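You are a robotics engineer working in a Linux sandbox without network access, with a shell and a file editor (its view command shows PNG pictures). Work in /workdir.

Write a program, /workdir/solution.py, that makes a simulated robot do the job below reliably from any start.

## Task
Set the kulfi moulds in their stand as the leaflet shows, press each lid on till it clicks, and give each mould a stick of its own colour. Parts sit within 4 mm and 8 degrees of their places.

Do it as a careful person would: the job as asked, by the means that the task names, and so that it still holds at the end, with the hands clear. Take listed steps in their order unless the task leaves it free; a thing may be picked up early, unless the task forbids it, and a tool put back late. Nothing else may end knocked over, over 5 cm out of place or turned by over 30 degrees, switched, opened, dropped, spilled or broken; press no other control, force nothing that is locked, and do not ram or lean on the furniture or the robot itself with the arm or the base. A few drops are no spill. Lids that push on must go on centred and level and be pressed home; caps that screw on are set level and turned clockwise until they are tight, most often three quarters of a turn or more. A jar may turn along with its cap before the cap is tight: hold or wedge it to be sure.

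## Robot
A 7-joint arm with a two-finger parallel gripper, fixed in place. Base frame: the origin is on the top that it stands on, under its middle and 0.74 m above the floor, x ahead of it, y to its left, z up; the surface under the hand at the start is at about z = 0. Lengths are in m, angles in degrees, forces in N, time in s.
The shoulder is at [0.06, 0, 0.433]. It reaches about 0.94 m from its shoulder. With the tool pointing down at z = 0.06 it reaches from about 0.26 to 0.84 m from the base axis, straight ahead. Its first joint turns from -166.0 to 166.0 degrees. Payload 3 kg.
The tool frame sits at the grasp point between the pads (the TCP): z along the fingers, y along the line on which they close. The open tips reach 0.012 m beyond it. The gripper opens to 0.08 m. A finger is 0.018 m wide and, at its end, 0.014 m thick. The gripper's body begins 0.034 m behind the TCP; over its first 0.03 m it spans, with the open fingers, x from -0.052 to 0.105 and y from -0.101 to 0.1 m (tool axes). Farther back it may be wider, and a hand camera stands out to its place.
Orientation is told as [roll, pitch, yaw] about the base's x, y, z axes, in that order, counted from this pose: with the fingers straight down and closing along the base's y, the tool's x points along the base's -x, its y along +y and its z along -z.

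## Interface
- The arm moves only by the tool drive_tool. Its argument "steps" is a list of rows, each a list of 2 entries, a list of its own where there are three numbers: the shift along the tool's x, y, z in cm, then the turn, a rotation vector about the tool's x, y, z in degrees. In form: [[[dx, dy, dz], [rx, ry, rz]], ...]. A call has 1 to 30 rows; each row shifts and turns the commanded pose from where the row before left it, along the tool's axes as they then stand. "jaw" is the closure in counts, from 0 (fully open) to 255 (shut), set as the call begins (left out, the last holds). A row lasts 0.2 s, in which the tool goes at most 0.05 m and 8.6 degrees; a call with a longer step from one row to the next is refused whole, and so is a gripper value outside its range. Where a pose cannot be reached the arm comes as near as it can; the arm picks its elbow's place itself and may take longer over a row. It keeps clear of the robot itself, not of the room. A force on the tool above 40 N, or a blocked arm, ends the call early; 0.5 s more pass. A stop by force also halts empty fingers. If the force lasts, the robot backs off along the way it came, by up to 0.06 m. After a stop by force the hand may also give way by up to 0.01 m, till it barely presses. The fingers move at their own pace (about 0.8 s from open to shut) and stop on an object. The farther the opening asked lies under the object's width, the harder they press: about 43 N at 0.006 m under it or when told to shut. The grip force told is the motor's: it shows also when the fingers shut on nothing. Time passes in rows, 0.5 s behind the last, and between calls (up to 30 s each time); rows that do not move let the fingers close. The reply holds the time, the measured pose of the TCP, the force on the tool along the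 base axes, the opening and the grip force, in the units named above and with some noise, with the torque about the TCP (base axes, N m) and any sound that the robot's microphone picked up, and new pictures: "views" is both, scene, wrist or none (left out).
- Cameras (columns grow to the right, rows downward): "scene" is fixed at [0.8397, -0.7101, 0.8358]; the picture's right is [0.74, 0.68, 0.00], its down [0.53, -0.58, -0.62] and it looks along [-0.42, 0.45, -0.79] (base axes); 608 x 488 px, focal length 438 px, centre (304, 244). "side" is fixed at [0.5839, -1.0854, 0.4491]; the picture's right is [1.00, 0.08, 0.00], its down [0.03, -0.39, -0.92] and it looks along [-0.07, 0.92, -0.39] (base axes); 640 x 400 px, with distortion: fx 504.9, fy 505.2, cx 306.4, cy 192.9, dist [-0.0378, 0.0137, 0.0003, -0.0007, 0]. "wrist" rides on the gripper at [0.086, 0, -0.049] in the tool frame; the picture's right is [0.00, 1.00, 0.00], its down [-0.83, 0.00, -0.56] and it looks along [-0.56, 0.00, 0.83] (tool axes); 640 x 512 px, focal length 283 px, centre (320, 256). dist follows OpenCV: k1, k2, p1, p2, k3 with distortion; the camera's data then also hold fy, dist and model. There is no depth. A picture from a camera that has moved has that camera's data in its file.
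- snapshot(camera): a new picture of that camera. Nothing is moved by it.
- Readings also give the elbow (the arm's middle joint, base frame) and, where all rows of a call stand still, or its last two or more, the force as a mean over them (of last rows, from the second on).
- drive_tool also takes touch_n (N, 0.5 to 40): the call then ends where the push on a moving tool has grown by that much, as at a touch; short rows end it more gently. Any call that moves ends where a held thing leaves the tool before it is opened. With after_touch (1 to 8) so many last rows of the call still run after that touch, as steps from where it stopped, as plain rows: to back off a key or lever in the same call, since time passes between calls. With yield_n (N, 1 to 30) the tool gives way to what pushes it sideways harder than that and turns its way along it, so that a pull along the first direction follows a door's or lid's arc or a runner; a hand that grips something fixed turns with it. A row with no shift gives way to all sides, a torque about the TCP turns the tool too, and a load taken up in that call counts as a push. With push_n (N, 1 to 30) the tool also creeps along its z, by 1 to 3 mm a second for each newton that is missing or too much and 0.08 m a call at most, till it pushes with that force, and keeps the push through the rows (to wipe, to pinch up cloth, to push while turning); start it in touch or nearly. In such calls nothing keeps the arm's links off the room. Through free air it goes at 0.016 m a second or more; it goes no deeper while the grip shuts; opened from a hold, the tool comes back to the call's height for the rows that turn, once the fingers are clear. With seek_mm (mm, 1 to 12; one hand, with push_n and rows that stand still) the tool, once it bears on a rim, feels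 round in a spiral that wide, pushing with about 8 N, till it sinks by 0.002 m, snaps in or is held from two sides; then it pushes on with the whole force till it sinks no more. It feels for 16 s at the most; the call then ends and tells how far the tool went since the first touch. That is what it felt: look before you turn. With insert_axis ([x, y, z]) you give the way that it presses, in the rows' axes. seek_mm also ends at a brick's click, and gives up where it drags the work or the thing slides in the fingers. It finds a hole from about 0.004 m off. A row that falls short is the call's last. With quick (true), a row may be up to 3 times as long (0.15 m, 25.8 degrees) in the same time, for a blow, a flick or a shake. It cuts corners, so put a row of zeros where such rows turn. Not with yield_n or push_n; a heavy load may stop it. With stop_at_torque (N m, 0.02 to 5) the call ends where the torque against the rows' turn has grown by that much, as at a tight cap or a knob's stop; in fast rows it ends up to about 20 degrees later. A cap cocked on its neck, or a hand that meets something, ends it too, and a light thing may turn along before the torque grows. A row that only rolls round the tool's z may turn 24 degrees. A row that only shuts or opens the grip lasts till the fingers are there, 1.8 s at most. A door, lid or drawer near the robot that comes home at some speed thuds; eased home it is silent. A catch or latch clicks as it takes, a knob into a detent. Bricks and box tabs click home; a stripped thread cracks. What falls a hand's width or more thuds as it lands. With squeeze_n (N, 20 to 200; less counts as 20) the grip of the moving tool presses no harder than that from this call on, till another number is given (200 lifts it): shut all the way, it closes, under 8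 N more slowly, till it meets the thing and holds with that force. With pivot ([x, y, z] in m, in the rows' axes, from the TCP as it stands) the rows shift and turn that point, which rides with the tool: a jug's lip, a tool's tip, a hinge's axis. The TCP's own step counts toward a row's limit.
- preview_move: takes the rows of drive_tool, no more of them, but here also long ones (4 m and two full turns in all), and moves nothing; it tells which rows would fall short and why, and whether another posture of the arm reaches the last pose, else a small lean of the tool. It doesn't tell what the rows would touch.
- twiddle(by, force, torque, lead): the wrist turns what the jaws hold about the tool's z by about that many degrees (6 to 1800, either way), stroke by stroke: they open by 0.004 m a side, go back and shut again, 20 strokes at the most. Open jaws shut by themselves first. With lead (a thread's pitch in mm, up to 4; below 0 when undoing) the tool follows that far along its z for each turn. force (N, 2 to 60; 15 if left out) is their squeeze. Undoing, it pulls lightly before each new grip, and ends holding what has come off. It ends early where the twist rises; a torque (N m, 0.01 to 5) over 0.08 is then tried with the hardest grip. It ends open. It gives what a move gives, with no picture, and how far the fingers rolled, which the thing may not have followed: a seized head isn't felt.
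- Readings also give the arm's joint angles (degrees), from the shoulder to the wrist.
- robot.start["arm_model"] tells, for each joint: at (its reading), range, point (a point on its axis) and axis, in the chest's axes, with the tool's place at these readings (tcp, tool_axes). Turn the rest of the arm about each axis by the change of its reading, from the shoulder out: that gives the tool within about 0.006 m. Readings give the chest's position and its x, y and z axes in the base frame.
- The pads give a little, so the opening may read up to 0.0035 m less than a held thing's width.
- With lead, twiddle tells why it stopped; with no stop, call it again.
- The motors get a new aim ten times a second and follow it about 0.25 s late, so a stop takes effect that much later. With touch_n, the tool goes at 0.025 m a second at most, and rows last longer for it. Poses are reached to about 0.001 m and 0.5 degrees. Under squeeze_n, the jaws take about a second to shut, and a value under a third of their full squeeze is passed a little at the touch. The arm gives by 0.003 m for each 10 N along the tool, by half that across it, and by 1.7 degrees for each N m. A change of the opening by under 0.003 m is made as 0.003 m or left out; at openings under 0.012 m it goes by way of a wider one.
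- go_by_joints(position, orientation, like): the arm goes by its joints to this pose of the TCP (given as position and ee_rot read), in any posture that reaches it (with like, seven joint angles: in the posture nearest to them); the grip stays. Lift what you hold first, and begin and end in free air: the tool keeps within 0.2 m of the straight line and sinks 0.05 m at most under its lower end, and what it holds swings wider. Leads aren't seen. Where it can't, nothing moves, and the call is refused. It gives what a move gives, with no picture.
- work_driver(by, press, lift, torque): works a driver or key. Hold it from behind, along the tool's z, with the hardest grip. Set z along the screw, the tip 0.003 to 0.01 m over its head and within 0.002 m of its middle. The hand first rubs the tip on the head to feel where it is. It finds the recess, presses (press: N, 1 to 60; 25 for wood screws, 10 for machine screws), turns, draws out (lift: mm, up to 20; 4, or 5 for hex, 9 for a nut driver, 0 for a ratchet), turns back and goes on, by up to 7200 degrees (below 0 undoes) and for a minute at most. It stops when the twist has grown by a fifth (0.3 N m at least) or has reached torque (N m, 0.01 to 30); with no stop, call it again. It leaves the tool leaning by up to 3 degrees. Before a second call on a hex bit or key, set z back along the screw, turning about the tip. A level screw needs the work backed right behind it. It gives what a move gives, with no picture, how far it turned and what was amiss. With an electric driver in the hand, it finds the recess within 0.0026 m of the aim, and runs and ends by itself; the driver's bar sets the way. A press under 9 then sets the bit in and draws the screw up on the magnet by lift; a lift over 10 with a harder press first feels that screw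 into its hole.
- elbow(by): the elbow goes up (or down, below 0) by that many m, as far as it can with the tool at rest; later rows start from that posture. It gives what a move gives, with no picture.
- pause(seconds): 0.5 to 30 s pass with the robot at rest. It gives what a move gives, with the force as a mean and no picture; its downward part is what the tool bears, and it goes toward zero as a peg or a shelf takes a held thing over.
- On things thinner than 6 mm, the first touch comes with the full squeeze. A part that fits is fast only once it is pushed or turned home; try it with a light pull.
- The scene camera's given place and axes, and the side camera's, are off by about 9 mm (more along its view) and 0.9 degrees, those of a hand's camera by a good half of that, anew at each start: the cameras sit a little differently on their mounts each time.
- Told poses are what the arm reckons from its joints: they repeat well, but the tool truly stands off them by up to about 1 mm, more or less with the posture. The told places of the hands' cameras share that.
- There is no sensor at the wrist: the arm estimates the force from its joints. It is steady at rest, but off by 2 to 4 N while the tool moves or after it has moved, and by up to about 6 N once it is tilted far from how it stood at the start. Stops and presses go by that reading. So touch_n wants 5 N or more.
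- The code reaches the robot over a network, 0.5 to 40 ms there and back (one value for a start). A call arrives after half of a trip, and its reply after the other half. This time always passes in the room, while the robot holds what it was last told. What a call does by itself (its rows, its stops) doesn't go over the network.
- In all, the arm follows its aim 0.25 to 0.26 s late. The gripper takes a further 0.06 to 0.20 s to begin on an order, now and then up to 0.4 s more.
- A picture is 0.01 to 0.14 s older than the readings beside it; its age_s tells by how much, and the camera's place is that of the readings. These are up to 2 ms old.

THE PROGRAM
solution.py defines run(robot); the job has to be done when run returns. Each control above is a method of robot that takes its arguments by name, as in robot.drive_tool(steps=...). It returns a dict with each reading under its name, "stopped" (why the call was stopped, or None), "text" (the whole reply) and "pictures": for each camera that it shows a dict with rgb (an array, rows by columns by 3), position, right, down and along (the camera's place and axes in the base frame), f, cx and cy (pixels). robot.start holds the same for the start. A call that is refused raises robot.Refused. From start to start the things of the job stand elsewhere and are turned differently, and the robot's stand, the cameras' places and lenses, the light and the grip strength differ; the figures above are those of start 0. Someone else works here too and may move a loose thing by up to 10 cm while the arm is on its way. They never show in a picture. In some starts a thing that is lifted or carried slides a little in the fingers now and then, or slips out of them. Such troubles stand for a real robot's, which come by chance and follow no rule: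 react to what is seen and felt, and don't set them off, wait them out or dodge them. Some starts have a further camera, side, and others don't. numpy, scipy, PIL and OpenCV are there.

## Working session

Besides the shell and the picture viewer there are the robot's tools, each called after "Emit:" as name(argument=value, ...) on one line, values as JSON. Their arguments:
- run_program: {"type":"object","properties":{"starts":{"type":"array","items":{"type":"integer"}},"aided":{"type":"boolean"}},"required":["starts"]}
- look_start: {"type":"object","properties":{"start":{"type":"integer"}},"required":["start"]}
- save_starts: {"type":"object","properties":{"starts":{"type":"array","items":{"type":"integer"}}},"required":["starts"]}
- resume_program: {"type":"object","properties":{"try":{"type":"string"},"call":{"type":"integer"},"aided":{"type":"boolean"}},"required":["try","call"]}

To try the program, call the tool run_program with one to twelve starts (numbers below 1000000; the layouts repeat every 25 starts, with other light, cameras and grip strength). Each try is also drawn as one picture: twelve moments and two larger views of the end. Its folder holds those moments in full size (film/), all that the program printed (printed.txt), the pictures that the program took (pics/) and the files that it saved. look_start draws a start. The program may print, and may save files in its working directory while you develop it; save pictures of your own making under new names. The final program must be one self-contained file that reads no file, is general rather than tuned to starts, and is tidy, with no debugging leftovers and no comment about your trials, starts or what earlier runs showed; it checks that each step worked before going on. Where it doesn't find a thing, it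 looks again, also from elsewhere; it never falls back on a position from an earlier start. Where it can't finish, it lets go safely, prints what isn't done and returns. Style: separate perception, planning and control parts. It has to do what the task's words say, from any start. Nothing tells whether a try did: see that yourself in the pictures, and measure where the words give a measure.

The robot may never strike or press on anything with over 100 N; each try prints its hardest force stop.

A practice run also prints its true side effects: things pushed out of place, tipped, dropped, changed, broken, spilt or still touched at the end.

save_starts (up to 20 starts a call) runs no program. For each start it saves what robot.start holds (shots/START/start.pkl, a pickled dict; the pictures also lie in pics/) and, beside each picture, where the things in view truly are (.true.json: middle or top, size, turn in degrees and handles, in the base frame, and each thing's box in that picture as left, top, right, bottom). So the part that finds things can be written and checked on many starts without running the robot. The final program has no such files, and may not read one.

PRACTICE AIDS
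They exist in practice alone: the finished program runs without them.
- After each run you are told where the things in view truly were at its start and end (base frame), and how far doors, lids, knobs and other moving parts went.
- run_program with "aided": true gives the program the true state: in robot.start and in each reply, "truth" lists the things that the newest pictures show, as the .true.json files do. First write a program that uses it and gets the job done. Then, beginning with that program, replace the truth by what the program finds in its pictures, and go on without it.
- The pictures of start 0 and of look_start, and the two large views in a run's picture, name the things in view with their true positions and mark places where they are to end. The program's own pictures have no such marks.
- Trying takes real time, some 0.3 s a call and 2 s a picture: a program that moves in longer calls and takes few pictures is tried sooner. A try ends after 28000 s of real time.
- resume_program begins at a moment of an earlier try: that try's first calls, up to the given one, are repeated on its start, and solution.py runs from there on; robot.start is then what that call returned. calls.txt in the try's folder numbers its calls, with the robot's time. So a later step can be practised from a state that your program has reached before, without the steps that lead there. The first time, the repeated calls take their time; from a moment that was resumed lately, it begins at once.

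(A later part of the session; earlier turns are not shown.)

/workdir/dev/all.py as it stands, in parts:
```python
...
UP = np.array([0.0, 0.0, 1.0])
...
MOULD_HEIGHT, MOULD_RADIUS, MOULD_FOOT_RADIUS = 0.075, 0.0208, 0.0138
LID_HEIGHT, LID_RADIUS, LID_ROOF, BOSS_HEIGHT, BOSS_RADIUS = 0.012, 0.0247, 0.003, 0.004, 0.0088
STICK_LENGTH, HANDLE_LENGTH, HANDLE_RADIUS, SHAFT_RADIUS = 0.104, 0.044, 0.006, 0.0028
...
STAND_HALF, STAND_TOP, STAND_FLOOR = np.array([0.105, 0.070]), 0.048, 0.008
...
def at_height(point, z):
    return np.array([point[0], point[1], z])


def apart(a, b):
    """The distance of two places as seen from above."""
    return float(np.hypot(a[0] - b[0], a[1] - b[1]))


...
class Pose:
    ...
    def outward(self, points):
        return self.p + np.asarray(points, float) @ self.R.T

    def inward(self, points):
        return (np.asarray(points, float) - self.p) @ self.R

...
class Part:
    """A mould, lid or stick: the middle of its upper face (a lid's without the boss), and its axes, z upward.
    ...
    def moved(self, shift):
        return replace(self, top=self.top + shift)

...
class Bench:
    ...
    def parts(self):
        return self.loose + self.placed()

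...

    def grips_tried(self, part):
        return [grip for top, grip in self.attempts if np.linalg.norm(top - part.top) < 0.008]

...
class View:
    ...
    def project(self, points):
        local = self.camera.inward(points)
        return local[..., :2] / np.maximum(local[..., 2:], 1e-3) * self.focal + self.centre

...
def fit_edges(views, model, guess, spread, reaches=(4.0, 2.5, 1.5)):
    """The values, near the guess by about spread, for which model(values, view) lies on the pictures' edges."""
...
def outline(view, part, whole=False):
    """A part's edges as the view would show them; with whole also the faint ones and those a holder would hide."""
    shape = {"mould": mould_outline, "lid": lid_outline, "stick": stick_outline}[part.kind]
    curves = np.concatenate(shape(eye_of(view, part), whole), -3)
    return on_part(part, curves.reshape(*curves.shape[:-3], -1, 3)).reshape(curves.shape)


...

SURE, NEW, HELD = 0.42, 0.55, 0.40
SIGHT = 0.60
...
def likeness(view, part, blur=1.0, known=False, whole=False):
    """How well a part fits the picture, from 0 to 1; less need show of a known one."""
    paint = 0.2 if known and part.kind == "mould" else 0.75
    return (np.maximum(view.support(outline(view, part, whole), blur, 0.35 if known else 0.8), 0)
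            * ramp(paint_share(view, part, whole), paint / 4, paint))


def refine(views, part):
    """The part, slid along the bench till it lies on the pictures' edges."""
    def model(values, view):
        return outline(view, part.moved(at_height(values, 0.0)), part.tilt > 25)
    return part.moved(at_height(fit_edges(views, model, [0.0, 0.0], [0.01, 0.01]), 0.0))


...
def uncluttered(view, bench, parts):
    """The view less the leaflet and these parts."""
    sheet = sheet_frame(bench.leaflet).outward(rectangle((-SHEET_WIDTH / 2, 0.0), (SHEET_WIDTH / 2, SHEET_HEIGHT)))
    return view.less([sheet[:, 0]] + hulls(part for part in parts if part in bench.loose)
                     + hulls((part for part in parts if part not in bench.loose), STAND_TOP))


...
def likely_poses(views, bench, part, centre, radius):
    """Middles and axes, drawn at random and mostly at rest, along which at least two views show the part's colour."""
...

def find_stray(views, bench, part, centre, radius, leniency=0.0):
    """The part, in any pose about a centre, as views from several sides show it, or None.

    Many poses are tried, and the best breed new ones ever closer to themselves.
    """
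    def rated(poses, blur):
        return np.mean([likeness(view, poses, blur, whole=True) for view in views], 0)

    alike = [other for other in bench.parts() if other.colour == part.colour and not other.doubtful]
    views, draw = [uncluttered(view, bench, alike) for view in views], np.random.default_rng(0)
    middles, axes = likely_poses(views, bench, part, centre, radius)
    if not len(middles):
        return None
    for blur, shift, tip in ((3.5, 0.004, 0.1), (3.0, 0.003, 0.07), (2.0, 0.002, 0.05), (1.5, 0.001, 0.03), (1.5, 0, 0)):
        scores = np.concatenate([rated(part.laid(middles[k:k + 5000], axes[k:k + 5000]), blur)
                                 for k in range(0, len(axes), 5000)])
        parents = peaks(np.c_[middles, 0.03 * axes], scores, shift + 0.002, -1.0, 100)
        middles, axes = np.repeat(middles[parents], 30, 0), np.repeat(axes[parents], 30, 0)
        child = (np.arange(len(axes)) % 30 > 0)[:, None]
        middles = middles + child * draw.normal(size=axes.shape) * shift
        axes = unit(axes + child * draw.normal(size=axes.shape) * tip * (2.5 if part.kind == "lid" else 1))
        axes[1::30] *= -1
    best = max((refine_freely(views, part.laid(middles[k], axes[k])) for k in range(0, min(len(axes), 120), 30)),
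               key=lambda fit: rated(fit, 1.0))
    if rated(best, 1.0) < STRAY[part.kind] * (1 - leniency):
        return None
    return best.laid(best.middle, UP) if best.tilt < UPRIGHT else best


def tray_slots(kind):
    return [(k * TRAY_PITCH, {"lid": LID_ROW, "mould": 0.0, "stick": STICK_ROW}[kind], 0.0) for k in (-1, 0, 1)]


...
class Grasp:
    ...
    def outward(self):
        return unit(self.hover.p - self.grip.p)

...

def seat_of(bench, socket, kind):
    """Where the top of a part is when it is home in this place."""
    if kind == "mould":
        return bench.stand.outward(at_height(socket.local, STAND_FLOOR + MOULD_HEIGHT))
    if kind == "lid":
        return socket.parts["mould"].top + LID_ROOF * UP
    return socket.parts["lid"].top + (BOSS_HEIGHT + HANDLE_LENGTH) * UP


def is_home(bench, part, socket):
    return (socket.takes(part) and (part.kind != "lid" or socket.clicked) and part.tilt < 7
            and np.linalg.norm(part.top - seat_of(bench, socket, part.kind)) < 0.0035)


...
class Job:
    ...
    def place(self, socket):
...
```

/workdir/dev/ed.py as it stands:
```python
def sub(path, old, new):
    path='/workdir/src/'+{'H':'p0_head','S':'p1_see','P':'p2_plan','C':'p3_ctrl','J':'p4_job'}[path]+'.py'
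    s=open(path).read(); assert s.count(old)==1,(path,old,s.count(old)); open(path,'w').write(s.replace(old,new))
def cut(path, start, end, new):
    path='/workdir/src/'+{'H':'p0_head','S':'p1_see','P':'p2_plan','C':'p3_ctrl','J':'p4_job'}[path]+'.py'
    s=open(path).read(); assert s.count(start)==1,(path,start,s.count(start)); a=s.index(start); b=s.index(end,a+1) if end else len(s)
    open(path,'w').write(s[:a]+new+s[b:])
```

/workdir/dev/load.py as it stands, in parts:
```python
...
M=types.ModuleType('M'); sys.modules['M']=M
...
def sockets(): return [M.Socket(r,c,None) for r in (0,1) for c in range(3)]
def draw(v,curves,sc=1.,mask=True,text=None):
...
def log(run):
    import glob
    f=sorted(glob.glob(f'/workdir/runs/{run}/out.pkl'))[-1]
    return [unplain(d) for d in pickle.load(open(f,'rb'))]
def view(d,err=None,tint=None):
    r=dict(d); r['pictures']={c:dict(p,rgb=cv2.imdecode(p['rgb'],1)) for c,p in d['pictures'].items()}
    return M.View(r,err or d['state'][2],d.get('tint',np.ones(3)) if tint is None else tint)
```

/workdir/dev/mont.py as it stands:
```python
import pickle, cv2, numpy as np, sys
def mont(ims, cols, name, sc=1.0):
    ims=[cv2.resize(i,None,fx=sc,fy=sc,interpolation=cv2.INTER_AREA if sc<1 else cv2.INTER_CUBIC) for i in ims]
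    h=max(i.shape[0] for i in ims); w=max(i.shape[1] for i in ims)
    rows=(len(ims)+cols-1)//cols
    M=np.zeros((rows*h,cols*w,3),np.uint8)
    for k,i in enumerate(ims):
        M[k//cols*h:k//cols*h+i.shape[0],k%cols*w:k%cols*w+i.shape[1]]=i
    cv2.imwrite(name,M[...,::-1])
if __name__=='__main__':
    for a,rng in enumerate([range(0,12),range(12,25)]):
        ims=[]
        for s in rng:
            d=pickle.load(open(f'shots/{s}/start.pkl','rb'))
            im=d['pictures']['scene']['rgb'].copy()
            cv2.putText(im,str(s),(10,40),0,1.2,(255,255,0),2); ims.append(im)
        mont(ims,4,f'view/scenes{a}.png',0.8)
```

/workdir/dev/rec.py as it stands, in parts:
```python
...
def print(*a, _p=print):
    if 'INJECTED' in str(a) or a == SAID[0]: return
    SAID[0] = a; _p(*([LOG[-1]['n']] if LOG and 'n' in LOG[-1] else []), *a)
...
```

```bash
cd /workdir; cat src/p4_job.py
```

```text
# ======================================================================================
# The job
# ======================================================================================

SQUEEZE, GUARD, TOUCH, LID_PRESS, STICK_PRESS = 30, 8, 6, 30, 15
ABOVE = {"mould": 0.052, "lid": 0.036, "stick": 0.072}
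PATIENCE, MOST_SEARCHES = 14, 2
SURVEY_SPOTS = [(-0.25, 0.0, 90), (0.25, 0.0, 90), (0.0, 0.05, 90), (-0.25, 0.0, 0), (0.25, 0.0, 180),
                (-0.15, -0.15, 90), (0.15, -0.15, 90), (-0.40, 0.0, 180), (0.40, 0.0, 0)]
SEARCH_SPOTS = [(x, y, 0.03) for x in (-0.44, -0.22, 0.0, 0.22, 0.44) for y in (-0.27, -0.08, 0.1)]


class Job:
    def __init__(self, robot):
        self.arm = Arm(robot)
        self.bench = Bench(sockets=[Socket(row, column) for row in (0, 1) for column in range(3)])
        self.mount_error, self.tint = ORIGIN, np.ones(3)
        self.hold = None
        self.goal = None
        self.placings = 0
        self.last_seen = None
        self.vain_searches = Counter()

    # ---- looking round ----

    def look(self):
        return View(self.arm.picture(), self.mount_error, self.tint)

    def past_hold(self, view):
        """The view less what the held part hides."""
        return view.less([self.hold.carried(view.tool).points])

    def look_round(self, target, distance):
        views = []
        for pose in plan_sights(self.bench, target, distance):
            with suppress(Trouble):
                self.arm.fly_to(pose)
                views.append(self.look())
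        return views

    def look_at(self, target, distance, wish):
        """A view of a target, or None if the hand can't get to see it; a held part stays upright."""
        arm = self.arm
        for heading, pose in plan_views(self.bench, target, distance, wish, self.hold):
            if self.hold is None:
                arm.fly_to(pose)
                return self.look()
            arm.rise(TRANSIT)
            way = carry_way(arm.aim, arm.heading, pose, heading)
            if arm.can_drive(way):
                arm.move(way)
                return self.past_hold(self.look())
        return None

    def search_stand(self):
        for pose in OVERVIEWS:
            self.arm.fly_to(pose)
            stand = find_stand(self.look(), self.bench)
            if stand is not None:
                return self.bench.move_stand(stand).stand
        raise Trouble("the stand was not found")

    def calibrate_camera(self, rise):
        """Look at the stand from all sides to learn how the camera sits on the hand; return those views."""
        stand = self.search_stand()
        outward = azimuth(stand.p - SHOULDER)
        offsets = sorted(np.clip((stand.yaw + 90 * k - outward + 135) % 360 - 135, -110, 200) for k in range(4))
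        readings = []
        for offset in offsets:
            lengthwise = abs(wrap(2 * (outward + offset - stand.yaw))) < 90
            pose = Pose(at_height(stand.p, rise + (0.22 if lengthwise else 0.30)), tool_axes(outward + offset))
            if posture(pose) is not None:
                self.arm.fly_to(pose)
                readings.append(self.arm.picture())
        views = [View(reading, self.mount_error, self.tint) for reading in readings]
        self.bench.stand, self.mount_error = calibrate(views, self.bench)
        return [View(reading, self.mount_error, self.tint) for reading in readings]

    def study_leaflet(self, views):
        """Find the leaflet, which tells the stand's back from its front, and read its plan."""
        bench = self.bench
        sides = [bench.stand, on_bench(bench.stand.p, bench.stand.yaw + 180)]
        found = [(*find_leaflet(max(views, key=lambda view: view.camera.R[:, 2] @ side.R[:, 1]), bench.sockets, side),
                  side) for side in sides]
        score, leaflet, bench.stand = max(found, key=lambda entry: entry[0])
        if score < SURE:
            raise Trouble("the leaflet was not found")
        bench.leaflet, self.tint = leaflet, self.tint * paper_tint(views, leaflet)
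        plan = sheet_frame(bench.leaflet).outward(PLAN_MIDDLE + [0.0, 0.0, 0.02])
        for distance, heading in ((0.19, 90), (0.22, 115), (0.22, 65)):
            view = self.look_at(plan, distance, bench.leaflet.yaw + heading)
            colours = view and read_leaflet(view, bench.sockets, bench.leaflet)
            if colours:
                for socket, colour in zip(bench.sockets, colours):
                    socket.colour = colour
                return
        raise Trouble("the leaflet could not be read")

    def survey_parts(self):
        """Look to both sides of the stand, and farther round it while parts are missing."""
        bench = self.bench
        for count, (x, y, heading) in enumerate(SURVEY_SPOTS):
            if count < 2 or bench.lacking():
                view = self.look_at(bench.stand.outward([x, y, 0.04]), 0.34, bench.stand.yaw + heading)
                if view is not None:
                    take_stock(bench, view)
        bench.trays = find_trays(bench)
        for part in bench.loose:
            part.doubtful = astray(bench, part)

    def survey(self):
        """Learn where everything is; each new attempt looks from a little higher."""
        self.arm.rise(0.40)
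        self.arm.set_jaws(FULL_OPENING)
        for rise in (0.0, 0.03, 0.06, 0.09):
            try:
                self.study_leaflet(self.calibrate_camera(rise))
                return self.survey_parts()
            except Trouble as trouble:
                print(f"Looking again: {trouble}")
                self.bench.stand = None
        raise Trouble("the things were not found")

    def examine(self, part):
        """Look closely at a part that is in doubt, and record how it really lies, if it is there at all."""
        bench = self.bench
        views = self.look_round(at_height(part.middle, max(part.middle[2], 0.01)), 0.20)
        found = find_stray(views, bench, part, part.middle, 0.045) if len(views) > 1 else None
        bench.loose.remove(part)
        if found is not None:
            found.doubtful = False
            home = next((socket for socket in bench.sockets if is_home(bench, found, socket)), None)
            if home is None:
                bench.loose.append(found)
            else:
                home.parts[found.kind] = Part(found.kind, found.colour, seat_of(bench, home, found.kind))

    def clear_doubts(self):
        for part in [part for part in self.bench.loose if part.doubtful]:
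            self.examine(part)

    def search_lacking(self):
        """Search for the parts that are missing, outward from where the last one was lost, each time from nearer."""
        bench, stage = self.bench, len(self.undone())
        origin = at_height(bench.stand.p if self.last_seen is None else self.last_seen, 0.03)
        spots = [origin] + sorted(bench.stand.outward(SEARCH_SPOTS), key=lambda spot: apart(spot, origin))
        for spot in spots if self.vain_searches[stage] < MOST_SEARCHES else []:
            views = self.look_round(spot, 0.27 - 0.04 * self.vain_searches[stage]) if bench.lacking() else []
            for kind, colour in bench.lacking() if len(views) > 1 else []:
                part = find_stray(views, bench, Part(kind, colour, spot, doubtful=True), spot, 0.15, 0.25)
                if part is not None:
                    bench.loose.append(part)
                    self.examine(part)
        self.vain_searches[stage] += bool(bench.lacking())

    def call_in_doubt(self, socket):
        part = socket.parts.pop(socket.uppermost.kind)
        self.bench.loose.append(replace(part, doubtful=True))

    def inspect_stand(self):
        """Find the stand anew; the parts that no view shows in their places are called in doubt."""
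        bench, sightings = self.bench, 0
        unseen = [socket for socket in bench.sockets if socket.parts]
        distance, wish = (0.25, bench.stand.yaw + 90) if self.hold is None else (0.42, self.arm.heading)
        for heading in (wish, wish + 90, wish - 90):
            view = self.look_at(at_height(bench.stand.p, 0.08), distance, heading)
            stand = view and find_stand(view, bench)
            if stand:
                bench.move_stand(stand)
                sightings += 1
                unseen = [socket for socket in unseen if locate([view], bench, socket.uppermost) is None]
                if not unseen:
                    return
        if self.hold is None and sightings:
            for socket in unseen:
                self.call_in_doubt(socket)

    # ---- taking a part ----

    def choose_move(self):
        """The next part, its place and a grasp for it; the hand is then at that grasp's entry."""
        arm, bench, waiting = self.arm, self.bench, next_sockets(self.bench)

        def hardship(part):
            return len(bench.grips_tried(part)) // 2 - astray(bench, part) + abs(apart(part.top, SHOULDER) - 0.52)

        for part in sorted((part for part in bench.loose if not part.doubtful), key=hardship):
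            sockets = [socket for socket in waiting if socket.takes(part)]
            for grasp, socket in islice(plan_moves(bench, part, sockets), 6 if sockets else 0):
                bench.attempts.append((part.top, grasp.full))
                down = way_up(grasp.entry, TRANSIT)[::-1]
                arm.fly_to(down[0])
                if arm.can_drive(down + [grasp.hover, grasp.grip, grasp.hover, grasp.entry]):
                    arm.move(down[1:], step=0.045)
                    return part, socket, grasp
        raise Trouble(f"no {waiting[0].due} for the {waiting[0]} was found in reach")

    def follow(self, part, grasp, views):
        """The grasp for the part as the views now show it."""
        bench = self.bench
        take_stock(bench, views[-1])
        if part in bench.loose and share_in_sight(views[-1], bench, part) < 0.5:
            return grasp
        top = locate(views, bench, part) if part in bench.loose else None
        if top is None:
            part.doubtful = True
            raise Trouble(f"the {part} is no longer where it was")
        part.top, grasp = top, grasp.at(top)
        if room_to_grip(obstacles(bench, [part]), grasp.grip, grasp.hover, grasp.hold.pinch) < -0.001:
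            raise Trouble(f"the way to the {part} is no longer free")
        return grasp

    def grips(self, hold):
        return 0.6 * hold.pinch.thickness < self.arm.width < hold.pinch.thickness + 0.0035

    def close_on(self, part, grasp):
        arm = self.arm
        if arm.descend(grasp.grip, TOUCH, 0.007, grasp.outward) > 0.0055:
            raise Trouble(f"the fingers did not get down to the {part}")
        if arm.reading["stopped"]:
            arm.move([arm.aim.shifted(0.0007 * grasp.outward)])
        arm.set_jaws(0.0, squeeze_n=SQUEEZE)
        if not self.grips(grasp.hold):
            arm.set_jaws(grasp.hold.pinch.opening)
            raise Trouble(f"the fingers missed the {part}")

    def deepen_grip(self, part, grasp):
        """Slide a lid that is only pinched away from what stops the fingers, and take it again in full."""
        arm = self.arm
        shift = plan_slide(part, obstacles(self.bench, [part]), grasp.full)
        if shift is not None and arm.can_drive([grasp.full.shifted(shift)]):
            arm.move([grasp.grip.shifted(shift + (arm.aim.p - grasp.grip.p)[2] * UP)], step=0.006)
            part.top = part.top + shift
            arm.set_jaws(grasp.hold.pinch.opening)
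            self.close_on(part, replace(grasp, grip=grasp.full.shifted(shift), hover=grasp.hover.shifted(shift)))

    def pick(self, part, grasp):
        arm, self.last_seen = self.arm, part.middle
        arm.set_jaws(grasp.hold.pinch.opening)
        views = [self.look()]
        grasp = self.follow(part, grasp, views)
        try:
            arm.move([grasp.entry, grasp.hover], touch_n=GUARD)
            views.append(self.look())
            grasp = self.follow(part, grasp, views)
            part.doubtful = True
            arm.move([grasp.hover], touch_n=GUARD)
            self.close_on(part, grasp)
            if only_pinched(part, arm.pose, grasp.full):
                self.deepen_grip(part, grasp)
            self.bench.loose.remove(part)
            top = arm.pose.inward(part.top) * [1, 0, 1] + grasp.hold.top * [0, 1, 0]
            self.hold, self.placings = replace(grasp.hold, top=top), 0
        finally:
            depth = (grasp.hover.p - arm.aim.p) @ grasp.outward
            if depth > 0:
                arm.move([arm.aim.shifted(depth * grasp.outward)], step=0.012)
            arm.move([grasp.entry])

    # ---- setting a part in its place ----

    def carry_over(self, socket):
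        """Bring the held part over its place; return the heading with which it is to go down."""
        arm, hold = self.arm, self.hold
        top = seat_of(self.bench, socket, hold.part.kind)
        arm.rise(CRUISE[hold.part.kind])
        for heading in plan_placings(self.bench, hold, socket, arm.aim, arm.heading):
            way = carry_way(arm.aim, arm.heading, lookout(hold, top, heading), heading)
            if arm.can_drive(way + [hold.tool_pose(top, heading)]):
                arm.move(way)
                return heading
        raise Trouble(f"no way was found for the {hold.part}")

    def take_aim(self, socket, heading, views):
        """The tool's pose for the held part to be home, by a new look at the part and at its place."""
        bench, kind, view = self.bench, self.hold.part.kind, self.look()
        hold = find_held(view, self.hold) if self.grips(self.hold) else None
        if hold is None:
            raise Trouble(f"the {self.hold.part} is not seen in the fingers")
        self.hold = hold
        views.append(self.past_hold(view))
        below = socket.uppermost
        if below is not None and share_in_sight(views[-1], bench, below) > 0.35:
            top = locate(views, bench, below)
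            if top is None:
                raise Trouble(f"the {below} in the {socket} is not seen")
            below.top = top
        elif stand_view(views[-1], bench).in_sight(bench.stand.outward(stand_curves([]))) > 0.2:
            stand = confirm_stand(views[-1], bench)
            if stand is None or below is not None and apart(stand.p, bench.stand.p) > 0.003:
                raise Trouble("the stand is no longer where it was")
            if below is None:
                bench.move_stand(stand)
        return hold.tool_pose(seat_of(bench, socket, kind), heading)

    def lower(self, seat):
        """Go down till the touch; tell how far above the seat that is."""
        return self.arm.descend(seat.raised(-0.003), TOUCH, 0.011) - 0.003

    def check_grip(self):
        if not self.grips(self.hold):
            raise Trouble(f"the {self.hold.part} left the fingers")

    def press(self, seat, force, rows, **options):
        self.check_grip()
        self.arm.press(force, rows, **options)
        return self.arm.pose.p[2] - seat.p[2]

    def ease_in(self, seat, near):
        """Whether the part gets this near to its seat: by lowering, else by a light push, else by feeling round."""
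        return self.lower(seat) < near or self.press(seat, 8, 12) < near or self.press(seat, 10, 4, seek_mm=4) < near

    def seat_mould(self, seat):
        if not self.ease_in(seat, 0.003):
            raise Trouble("a mould did not go down in its place")

    def seat_lid(self, seat):
        clicks = self.arm.clicks
        if not self.ease_in(seat, 0.0055):
            raise Trouble("a lid did not go over its mould's rim")
        for force in (LID_PRESS - 2, LID_PRESS):
            if self.arm.clicks == clicks:
                self.press(seat, force, 8)
        if self.arm.clicks == clicks:
            raise Trouble("a lid did not click")

    def seat_stick(self, seat):
        self.arm.descend(seat.raised(0.052), TOUCH, 0.014)
        if self.arm.reading["stopped"] and self.press(seat, 8, 5) > 0.052:
            raise Trouble("a stick missed its lid's hole")
        if self.lower(seat) > 0.002 and self.press(seat, STICK_PRESS, 16) > 0.008:
            raise Trouble("a stick did not go home")

    def place(self, socket):
        arm, part, views = self.arm, self.hold.part, []
        self.placings += 1
        heading = self.carry_over(socket)
        seat = self.take_aim(socket, heading, views)
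        arm.move([Pose(at_height(seat.p, arm.aim.p[2]), seat.R), seat.raised(ABOVE[part.kind])], touch_n=GUARD)
        seat = self.take_aim(socket, heading, views)
        arm.move([seat.raised(ABOVE[part.kind])])
        {"mould": self.seat_mould, "lid": self.seat_lid, "stick": self.seat_stick}[part.kind](seat)
        socket.clicked |= part.kind == "lid"
        part = socket.parts[part.kind] = Part(part.kind, part.colour, seat_of(self.bench, socket, part.kind))
        self.let_go()
        top = locate([self.look()], self.bench, part)
        if top is None or apart(top, part.top) > 0.004:
            self.call_in_doubt(socket)
            raise Trouble(f"the {part} is not seen in the {socket}")
        part.top = top

    def let_go(self, room=0.0):
        self.arm.set_jaws(self.hold.pinch.opening + 2 * room)
        self.hold, self.last_seen = None, self.arm.pose.p
        self.arm.move([self.arm.aim.raised(0.05)], step=0.017)

    def set_down(self):
        """Set the held part on a free spot, from where it can be taken better."""
        arm = self.arm
        arm.rise(CRUISE[self.hold.part.kind])
        for heading, over, rest in islice(plan_rests(self.bench, self.hold, arm.aim, arm.heading), 20):
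            way = carry_way(arm.aim, arm.heading, over, heading)
            if arm.can_drive(way + [rest]):
                arm.move(way)
                arm.drive([rest.raised(0.02)], touch_n=GUARD)
                if not arm.reading["stopped"]:
                    arm.descend(rest.raised(-0.002), TOUCH, 0.012)
                self.check_grip()
                self.bench.loose.append(replace(self.hold.carried(arm.pose), doubtful=True))
                return self.let_go(REST_ROOM - 0.001)
        raise Trouble(f"no spot was found for the {self.hold.part}")

    # ---- the whole ----

    def undone(self):
        return [f"no {kind} in the {socket}" for kind in HEIGHT for socket in self.bench.sockets
                if kind not in socket.parts]

    def reorient(self):
        """See anew how things stand."""
        self.arm.rise(CRUISE["stick"])
        if self.hold is not None and not self.grips(self.hold):
            self.hold, self.last_seen = None, self.arm.pose.p
        if self.hold is None:
            self.arm.set_jaws(FULL_OPENING)
            self.clear_doubts()
        self.inspect_stand()
        if self.hold is None:
            self.clear_doubts()
            self.search_lacking()

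    def step(self):
        """Do the next thing that is due."""
        if self.hold is None:
            part, self.goal, grasp = self.choose_move()
            self.pick(part, grasp)
        if self.goal is None or self.placings >= 2 and self.hold.part.kind != "stick":
            self.set_down()
            self.clear_doubts()
        else:
            self.place(self.goal)

    def work(self):
        """Go on till all is done and seen to be, or till try after try brings nothing."""
        fewest, fruitless, unsure = len(self.undone()), 0, bool(self.bench.lacking())
        while fruitless < PATIENCE:
            try:
                if unsure or not self.undone():
                    self.reorient()
                if not self.undone():
                    return
                self.step()
                unsure = False
            except (Trouble, self.arm.robot.Refused) as trouble:
                print(f"Looking again: {trouble}")
                unsure = True
            fruitless = 0 if len(self.undone()) < fewest else fruitless + 1
            fewest = min(fewest, len(self.undone()))

    def finish(self):
        """End with an empty hand, clear of everything."""
        if self.hold is not None and self.grips(self.hold):
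            self.set_down()
        self.arm.rise(TRANSIT)


def run(robot):
    job = Job(robot)
    for stage in ((job.survey, job.work), (job.finish,)):
        try:
            for action in stage:
                action()
        except (Trouble, robot.Refused) as trouble:
            print(f"Stopped: {trouble}")
    print("Not done: " + "; ".join(job.undone()) if job.undone() else "Done.")
```

```bash
cd /workdir/dev; cat t27.py; cat load.py; cat ed.py; cat strays.py; cat ../runs/028_start12/printed.txt | head -60
```

```text
from load import *
from dataclasses import replace
L=log('028_start12'); ims=[]
P=[d for d in L[:-1] if d.get('pictures')]
print([(d['n'],'ex' if 'examine' in d['where'] else 'se') for d in P if 93<d['n']<135 or 410<d['n']<430])
for a,top in ((95,[.454,.1985,.083]),(411,[.580,.042,.075])):
    ds=[d for d in P if d['n']>a and ('examine' in d['where'] or 'search_lacking' in d['where'])][:3]
    b=ds[-1]['state'][0]; vs=[view(d) for d in ds]; u=M.Part('mould','yellow',np.array(top),doubtful=True); u=M.refine(vs,u)
    f=M.find_stray(vs,b,u,u.middle,.045,.9)
    for p in (u,f):
        print(p.middle,round(p.tilt),[round(float(M.likeness(v,p,1.,whole=True)),2) for v in vs],'paint',[round(float(M.paint_share(v,p,True)),2) for v in vs],'upper',[round(float(M.likeness(v,p,1.)),2) for v in vs],[round(float(M.paint_share(v,p)),2) for v in vs])
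    for v in vs:
        h=cv2.cvtColor(v.sample(v.image,v.project(M.painted_points(v,u,True)))[None]/255,cv2.COLOR_RGB2HSV)[0]; print('  hue',h[:,0].round().astype(int),'sat',(100*h[:,1]).astype(int))
        im=draw(v,[M.outline(v,f,True)],2); x,y=(np.array([640,512])-v.project(u.middle))*2
        im=cv2.copyMakeBorder(im,150,150,150,150,0); ims.append(im[int(y):int(y)+300,int(x):int(x)+300])
mont(ims,3,'/workdir/view/a.png',1)
import sys,types,pickle,time,numpy as np,cv2
sys.path.insert(0,'/workdir/dev')
from mont import mont
M=types.ModuleType('M'); sys.modules['M']=M
import os
exec(compile(''.join(open('/workdir/src/'+f).read() for f in sorted(os.listdir('/workdir/src')) if f.endswith('.py')),'/workdir/dev/all.py','exec'),M.__dict__)
open('/workdir/dev/all.py','w').write(''.join(open('/workdir/src/'+f).read() for f in sorted(os.listdir('/workdir/src')) if f.endswith('.py')))
np.set_printoptions(precision=4,suppress=True,linewidth=170)
NOERR=M.Pose(np.zeros(3),np.eye(3))
def sockets(): return [M.Socket(r,c,None) for r in (0,1) for c in range(3)]
def draw(v,curves,sc=1.,mask=True,text=None):
    im=v.image.copy()
    if mask: im=im*(0.6+0.4*v.free[...,None])
    im=cv2.resize(np.clip(im,0,255).astype(np.uint8),None,fx=sc,fy=sc,interpolation=cv2.INTER_CUBIC)
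    for c in curves:
        for s in v.project(c):
            if abs(s).max()<3000:
                p=np.round(((s+.5)*sc-.5)*16).astype(int); m=p.mean(0).astype(int)
                cv2.circle(im,tuple(map(int,m)),14,(255,0,0),-1,cv2.LINE_AA,4)
    im=np.ascontiguousarray(im[::-1,::-1])
    if text: cv2.putText(im,text,(5,22),0,.7,(255,255,0),2)
    return im
def unplain(o):
    if isinstance(o,dict):
        d={k:unplain(v) for k,v in o.items() if k!='_' and not (k=='attempts' and o.get('_')=='Part')}
        if o.get('_')=='Hold' and 'pinch' not in d: d['pinch']=M.USUAL_PINCH[d['part'].kind]
        return getattr(M,o['_'])(**d) if '_' in o else d
    if isinstance(o,list): return [unplain(v) for v in o]
    return o
def log(run):
    import glob
    f=sorted(glob.glob(f'/workdir/runs/{run}/out.pkl'))[-1]
    return [unplain(d) for d in pickle.load(open(f,'rb'))]
def view(d,err=None,tint=None):
    r=dict(d); r['pictures']={c:dict(p,rgb=cv2.imdecode(p['rgb'],1)) for c,p in d['pictures'].items()}
    return M.View(r,err or d['state'][2],d.get('tint',np.ones(3)) if tint is None else tint)
def sub(path, old, new):
    path='/workdir/src/'+{'H':'p0_head','S':'p1_see','P':'p2_plan','C':'p3_ctrl','J':'p4_job'}[path]+'.py'
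    s=open(path).read(); assert s.count(old)==1,(path,old,s.count(old)); open(path,'w').write(s.replace(old,new))
def cut(path, start, end, new):
    path='/workdir/src/'+{'H':'p0_head','S':'p1_see','P':'p2_plan','C':'p3_ctrl','J':'p4_job'}[path]+'.py'
    s=open(path).read(); assert s.count(start)==1,(path,start,s.count(start)); a=s.index(start); b=s.index(end,a+1) if end else len(s)
    open(path,'w').write(s[:a]+new+s[b:])
# regression set for the stray search: strays.py build | run
from load import *
import glob
if sys.argv[1]=='build':
    C=[]
    for r in sorted(glob.glob('/workdir/runs/02[01]_*')):
        run=os.path.basename(r); L=log(run)
        for i,d in enumerate(L[:-1]):
            if 'INJECTED' in str(d.get('stopped')):
                ds=[e for e in L[i:-1] if e.get('pictures') and 'search_lacking' in e['where'] and 'examine' not in e['where']][:3]
                if len(ds)<3 or ds[0]['n']>d['n']+25: continue
                h=d['state'][1]
                nxt=next((e for e in L[i+1:-1] if 'choose_move' in e['where'] or 'pick' in e['where']),None)
                b0=ds[-1]['state'][0]; truth=None
                if nxt:
                    new=[p for p in nxt['state'][0].loose if p.kind==h.part.kind and p.colour==h.part.colour and all(np.linalg.norm(p.top-q.top)>.005 for q in b0.loose)]
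                    truth=new[0] if new else None
                C.append((run,d['n'],h.part,M.at_height(np.array(d['position']),.03),ds,truth))
    import dataclasses
    def plain(o):
        if dataclasses.is_dataclass(o): return {'_': type(o).__name__, **{k: plain(v) for k, v in vars(o).items()}}
        if isinstance(o, dict): return {k: plain(v) for k, v in o.items()}
        if isinstance(o, (list, tuple)): return [plain(v) for v in o]
        return o
    pickle.dump(plain(C),open('strays.pkl','wb')); print(len(C))
else:
    ok=0;n=0
    for run,k,part,c,ds,truth in unplain(pickle.load(open('strays.pkl','rb'))):
        b=ds[-1]['state'][0]; vs=[view(d) for d in ds]
        f=M.find_stray(vs,b,M.Part(part.kind,part.colour,c,doubtful=True),c,.15,.25)
        good=bool(truth and f and np.linalg.norm(f.middle-truth.middle)<.01); ok+=good; n+=1
        if not good: print(run,k,part,'found',f and (b.stand.inward(f.middle).round(3),round(f.tilt)),'truth',truth and (b.stand.inward(truth.middle).round(3),round(truth.tilt),'d%.2f'%M.apart(truth.middle,c)),flush=True)
    print(ok,'of',n)
43 Looking again: a move fell short: stopped in row 3: the held thing left the tool; the commanded pose is now the measured one
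93 Looking again: the yellow mould left the fingers
390 Looking again: a move fell short: stopped in row 4: the force on the tool changed by as much as was asked; the commanded pose now lies on the row's line, as far along as the tool got
435 Looking again: no mould for the back left place was found in reach
566 Looking again: a move fell short: stopped in row 5: the force on the tool changed by as much as was asked; the commanded pose now lies on the row's line, as far along as the tool got
575 Looking again: a move fell short: stopped in row 4: the force on the tool changed by as much as was asked; the commanded pose now lies on the row's line, as far along as the tool got
584 Looking again: the yellow mould left the fingers
783 Looking again: a move fell short: stopped in row 3: the held thing left the tool; the commanded pose is now the measured one
1038 Looking again: no mould for the front right place was found in reach
1455 Not done: no mould in the front right place; no lid in the back left place; no lid in the back middle place; no lid in the back right place; no lid in the front left place; no lid in the front middle place; no lid in the front right place; no stick in the back left place; no stick in the back middle place; no stick in the back right place; no stick in the front left place; no stick in the front middle place; no stick in the front right place
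cpu 232
```

```bash
cd /workdir/dev; python3 - <<'E'
from ed import *
cut('P','def seat_of(bench','def is_home','')
sub('H','''    def grips_tried(self, part):''','''    def seat(self, socket, kind):
        """Where the top of a part is when it is home in this place."""
        if kind == "mould":
            return self.stand.outward(at_height(socket.local, STAND_FLOOR + MOULD_HEIGHT))
        if kind == "lid":
            return socket.parts["mould"].top + LID_ROOF * UP
        return socket.parts["lid"].top + (BOSS_HEIGHT + HANDLE_LENGTH) * UP

    def grips_tried(self, part):''')
import re
for f in ('p2_plan','p4_job'):
    p='/workdir/src/'+f+'.py'; s=open(p).read()
    s=s.replace('seat_of(self.bench, ','self.bench.seat(').replace('seat_of(bench, ','bench.seat(')
    open(p,'w').write(s)
sub('S','''def tray_slots(kind):''','''def find_seated(views, bench, part):
    """A mould or stick like this one that has slid into one of the stand's places, or None."""
    seated = [Part(part.kind, part.colour, bench.seat(socket, part.kind), doubtful=True)
              for socket in bench.sockets if socket.due == part.kind != "lid"]
    known = [other for other in bench.loose if other.colour == part.colour and not other.doubtful]
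    views = [uncluttered(view, bench, known) for view in views]
    scores = [sorted(likeness(view, other, 1.5) for view in views)[-2] for other in seated]
    return refine(views, seated[np.argmax(scores)]) if seated and max(scores) > NEW else None


def tray_slots(kind):''')
E
grep -n "seat_of" ../src/*; cat > t27.py <<'E'
from load import *
import glob
from dataclasses import replace
# all look-round triples of the recent runs: the score of the seated hypothesis
for r in sorted(glob.glob('/workdir/runs/02[0-8]_*')):
    run=os.path.basename(r)
    try: L=log(run)
    except Exception as e: continue
    P=[d for d in L[:-1] if d.get('pictures') and 'look_round' in d['where']]
    for i in range(0,len(P)-2,3):
        ds=P[i:i+3]
        b=ds[-1]['state'][0]
        due={s.due for s in b.sockets}-{None,'lid'}
        if not due: continue
        vs=None
        for kind in due:
            socks=[s for s in b.sockets if s.due==kind]
            vs=vs or [view(d) for d in ds]
            for col in M.COLOURS:
                for s in socks:
                    p=M.Part(kind,col,b.seat(s,kind))
                    sc=sorted(float(M.likeness(v,p,1.5)) for v in vs)
                    if sc[-2]>.3: print(run,ds[0]['n'],p,s,np.round(sc,2),flush=True)
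E
timeout 550 python3 t27.py
```

```text
022_start603 834 pink mould back right place [0.   0.35 0.46]
022_start603 846 pink mould back right place [0.   0.33 0.38]
022_start603 858 pink mould back right place [0.38 0.51 0.52]
022_start603 942 pink mould back right place [0.   0.37 0.5 ]
022_start603 966 pink mould back right place [0.02 0.55 0.58]
022_start603 1044 pink mould back right place [0.   0.35 0.39]
022_start603 1056 pink mould back right place [0.35 0.53 0.53]
022_start603 1080 pink mould back right place [0.23 0.36 0.69]
022_start603 1152 pink mould back right place [0.   0.68 0.7 ]
022_start608 84 green mould back middle place [0.09 0.32 0.56]
028_start12 103 yellow mould back left place [0.55 0.68 0.95]
028_start12 115 yellow mould back left place [0.55 0.7  0.94]
028_start12 127 yellow mould back left place [0.86 0.9  0.96]
028_start12 139 yellow mould back left place [0.65 0.7  0.85]
028_start12 151 yellow mould back left place [0.77 0.88 0.96]
028_start12 163 yellow mould back left place [0.53 0.76 0.91]
028_start12 175 yellow mould back left place [0.43 0.74 0.88]
028_start12 187 yellow mould back left place [0.7  0.92 0.93]
028_start12 199 yellow mould back left place [0.53 0.64 0.95]
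028_start12 247 yellow mould back left place [0.   0.85 0.97]
028_start12 415 yellow mould back left place [0.59 0.88 0.89]
028_start12 445 yellow mould back left place [0.   0.91 0.96]
028_start12 457 yellow mould back left place [0.86 0.87 0.96]
028_start12 469 yellow mould back left place [0.57 0.66 0.91]
028_start12 529 yellow mould back left place [0.87 0.89 0.97]
028_start12 541 yellow mould back left place [0.62 0.7  0.88]
028_start12 594 yellow mould back left place [0.   0.46 0.96]
028_start12 606 yellow mould back left place [0.84 0.86 0.96]
028_start12 654 yellow mould back left place [0.84 0.85 0.96]
028_start12 666 yellow mould back left place [0.   0.91 0.96]
028_start12 678 yellow mould back left place [0.   0.31 0.96]
028_start12 702 yellow mould back left place [0.49 0.71 0.84]
```

```bash
cd /workdir/dev; python3 - <<'E'
from ed import *
cut('S','def find_seated(views','def tray_slots','')
sub('S','''def find_stray(views, bench, part, centre, radius, leniency=0.0):''','''def find_seated(views, bench, part, centre, radius):
    """The mould or stick if it has slid into a place of the stand, which then hides its lower end; else None."""
    for socket in bench.sockets:
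        if socket.due == part.kind != "lid" and apart(bench.seat(socket, part.kind), centre) < radius:
            seated = refine(views, replace(part, top=bench.seat(socket, part.kind), axes=np.eye(3)))
            if np.mean(sorted(likeness(view, seated, 1.5) for view in views)[-2:]) > SEATED:
                return seated
    return None


def find_stray(views, bench, part, centre, radius, leniency=0.0):''')
sub('S','''    middles, axes = likely_poses(views, bench, part, centre, radius)
    if not len(middles):
        return None
''','''    seated = find_seated(views, bench, part, centre, radius)
    middles, axes = likely_poses(views, bench, part, centre, radius)
    if seated or not len(middles):
        return seated
''')
sub('S','SURE, NEW, HELD = 0.42, 0.55, 0.40','SURE, NEW, HELD, SEATED = 0.42, 0.55, 0.40, 0.65')
E
cat > t27.py <<'E'
from load import *
import glob
from dataclasses import replace
for run,lo,hi in (('028_start12',95,200),('022_start608',70,120),('022_start603',830,870)):
    L=log(run)
    P=[d for d in L[:-1] if d.get('pictures') and 'look_round' in d['where']]
    for i in range(0,len(P)-2,3):
        ds=P[i:i+3]
        if not lo<ds[0]['n']<hi: continue
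        b=ds[-1]['state'][0]; vs=[view(d) for d in ds]
        for col in M.COLOURS:
            part=M.Part('mould',col,b.stand.p,doubtful=True)
            alike=[o for o in b.parts() if o.colour==col and not o.doubtful]
            f=M.find_seated([M.uncluttered(v,b,alike) for v in vs],b,part,b.stand.p,.2)
            if f: print(run,ds[0]['n'],f,b.stand.inward(f.top),[round(float(M.likeness(v,f,1.5)),2) for v in vs],flush=True)
E
timeout 550 python3 t27.py; cat ../runs/022_start608/printed.txt
```

```text
028_start12 103 yellow mould [-0.068   0.0356  0.083 ] [0.97, 0.3, 0.95]
028_start12 115 yellow mould [-0.0678  0.0355  0.083 ] [0.97, 0.21, 0.97]
028_start12 127 yellow mould [-0.0669  0.0355  0.083 ] [0.99, 0.97, 0.91]
028_start12 139 yellow mould [-0.0679  0.0354  0.083 ] [0.97, 0.41, 0.83]
028_start12 151 yellow mould [-0.0677  0.0335  0.083 ] [0.96, 0.88, 0.78]
028_start12 163 yellow mould [-0.0679  0.0356  0.083 ] [0.96, 0.35, 0.87]
028_start12 175 yellow mould [-0.0682  0.036   0.083 ] [0.95, 0.48, 0.5]
028_start12 187 yellow mould [-0.0682  0.0352  0.083 ] [0.97, 0.68, 0.91]
028_start12 199 yellow mould [-0.0677  0.0352  0.083 ] [0.92, 0.35, 0.97]
78 Looking again: the green mould is not seen in the back middle place
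527 Done.
cpu 67
```

```bash
cd /workdir/dev; cat > t28.py <<'E'
from load import *
L=log('028_start12')
P=[d for d in L[:-1] if d.get('pictures') and 'look_round' in d['where']]
ims=[]
for i in range(0,9,3):
    ds=P[i:i+3]; b=ds[-1]['state'][0]; vs=[view(d) for d in ds]
    u=M.Part('mould','yellow',b.seat(b.sockets[0],'mould'))
    for v,d in zip(vs,ds):
        f=M.refine([v],u); print(d['n'],(f.top-u.top)*1e3,round(float(M.likeness(v,f,1.5)),2),v.camera.p-u.top)
        if i==0:
            im=draw(v,[M.outline(v,u)],3); x,y=(np.array([640,512])-v.project(u.top))*3
            im=cv2.copyMakeBorder(im,200,200,200,200,0); ims.append(im[int(y):int(y)+400,int(x):int(x)+400])
    def model(val,v): return M.outline(v,u.moved(val))
    val=M.fit_edges(vs,model,[0,0,0],[.01,.01,.01]); print('  free xyz',val*1e3,[round(float(M.likeness(v,u.moved(val),1.5)),2) for v in vs])
print(ds[-1]['state'][2])
mont(ims,3,'/workdir/view/a.png',1)
E
python3 t28.py
```

```text
53 [0. 0. 0.] 0.0 [ 0.1998 -0.0883  0.2013]
57 [0. 0. 0.] 0.0 [0.2125 0.076  0.2015]
61 [ 1.6167 -1.7239  0.    ] 0.0 [ 0.3481 -0.0167  0.2016]
  free xyz [-7.5072 -1.7812 -5.4152] [0.0, 0.0, 0.0]
65 [0. 0. 0.] 0.0 [ 0.2147 -0.0669  0.15  ]
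69 [0. 0. 0.] 0.0 [0.2241 0.0556 0.1491]
73 [ 4.0877 -4.196   0.    ] 0.0 [ 0.3261 -0.0143  0.1494]
  free xyz [-0.5173 -3.7716 -2.3044] [0.0, 0.0, 0.0]
103 [-0.1365  0.4169  0.    ] 0.77 [-0.0369 -0.086   0.2011]
107 [-0.0768  2.0048  0.    ] 0.2 [-0.0539  0.0776  0.2012]
111 [0.4799 0.6726 0.    ] 0.96 [0.0967 0.0099 0.2013]
  free xyz [ 0.1155  1.2311 -1.573 ] [0.87, 0.26, 0.93]
Pose(p=array([ 0.0012, -0.002 , -0.002 ]), R=array([[ 1.    , -0.0002,  0.0036],
       [ 0.0003,  1.    , -0.0095],
       [-0.0036,  0.0095,  0.9999]]))Traceback (most recent call last):
  File "/workdir/dev/t28.py", line 16, in <module>
    mont(ims,3,'/workdir/view/a.png',1)
    ~~~~^^^^^^^^^^^^^^^^^^^^^^^^^^^^^^^
  File "/workdir/dev/mont.py", line 3, in mont
    ims=[cv2.resize(i,None,fx=sc,fy=sc,interpolation=cv2.INTER_AREA if sc<1 else cv2.INTER_CUBIC) for i in ims]
         ~~~~~~~~~~^^^^^^^^^^^^^^^^^^^^^^^^^^^^^^^^^^^^^^^^^^^^^^^^^^^^^^^^^^^^^^^^^^^^^^^^^^^^^^
cv2.error: OpenCV(4.12.0) /io/opencv/modules/imgproc/src/resize.cpp:4208: error: (-215:Assertion failed) !ssize.empty() in function 'resize'
```

View /workdir/view/a.png

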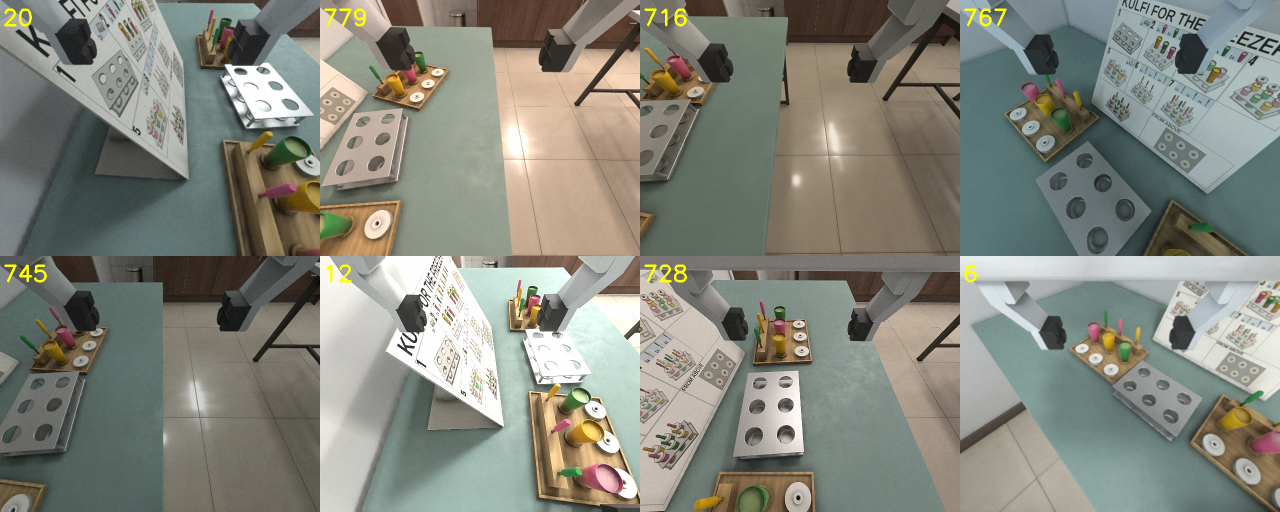

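```bash
cd /workdir/dev; sed -i 's/for i in range(0,9,3):/for i in range(6,15,3):/; s/if i==0:/if i<12:/' t28.py; rm ../view/a.png; python3 t28.py
```

```text
103 [-0.1365  0.4169  0.    ] 0.77 [-0.0369 -0.086   0.2011]
107 [-0.0768  2.0048  0.    ] 0.2 [-0.0539  0.0776  0.2012]
111 [0.4799 0.6726 0.    ] 0.96 [0.0967 0.0099 0.2013]
  free xyz [ 0.1155  1.2311 -1.573 ] [0.87, 0.26, 0.93]
115 [-0.3567  0.3658  0.    ] 0.75 [-0.0349 -0.0643  0.1505]
119 [-0.0069  1.6871  0.    ] 0.15 [-0.0487  0.0577  0.15  ]
123 [0.5906 0.5376 0.    ] 0.93 [0.0645 0.0083 0.1505]
  free xyz [ 0.3178  1.197  -1.4228] [0.93, 0.18, 0.88]
127 [0.9163 1.219  0.    ] 0.99 [ 0.0311 -0.0193  0.2014]
131 [0.8505 1.9513 0.    ] 0.92 [0.0036 0.1431 0.2016]
135 [2.2312 1.4788 0.    ] 0.93 [0.1573 0.0853 0.2018]
  free xyz [ 0.7838  1.1196 -1.2405] [0.99, 0.95, 0.93]
Pose(p=array([ 0.0012, -0.002 , -0.002 ]), R=array([[ 1.    , -0.0002,  0.0036],
       [ 0.0003,  1.    , -0.0095],
       [-0.0036,  0.0095,  0.9999]]))
```

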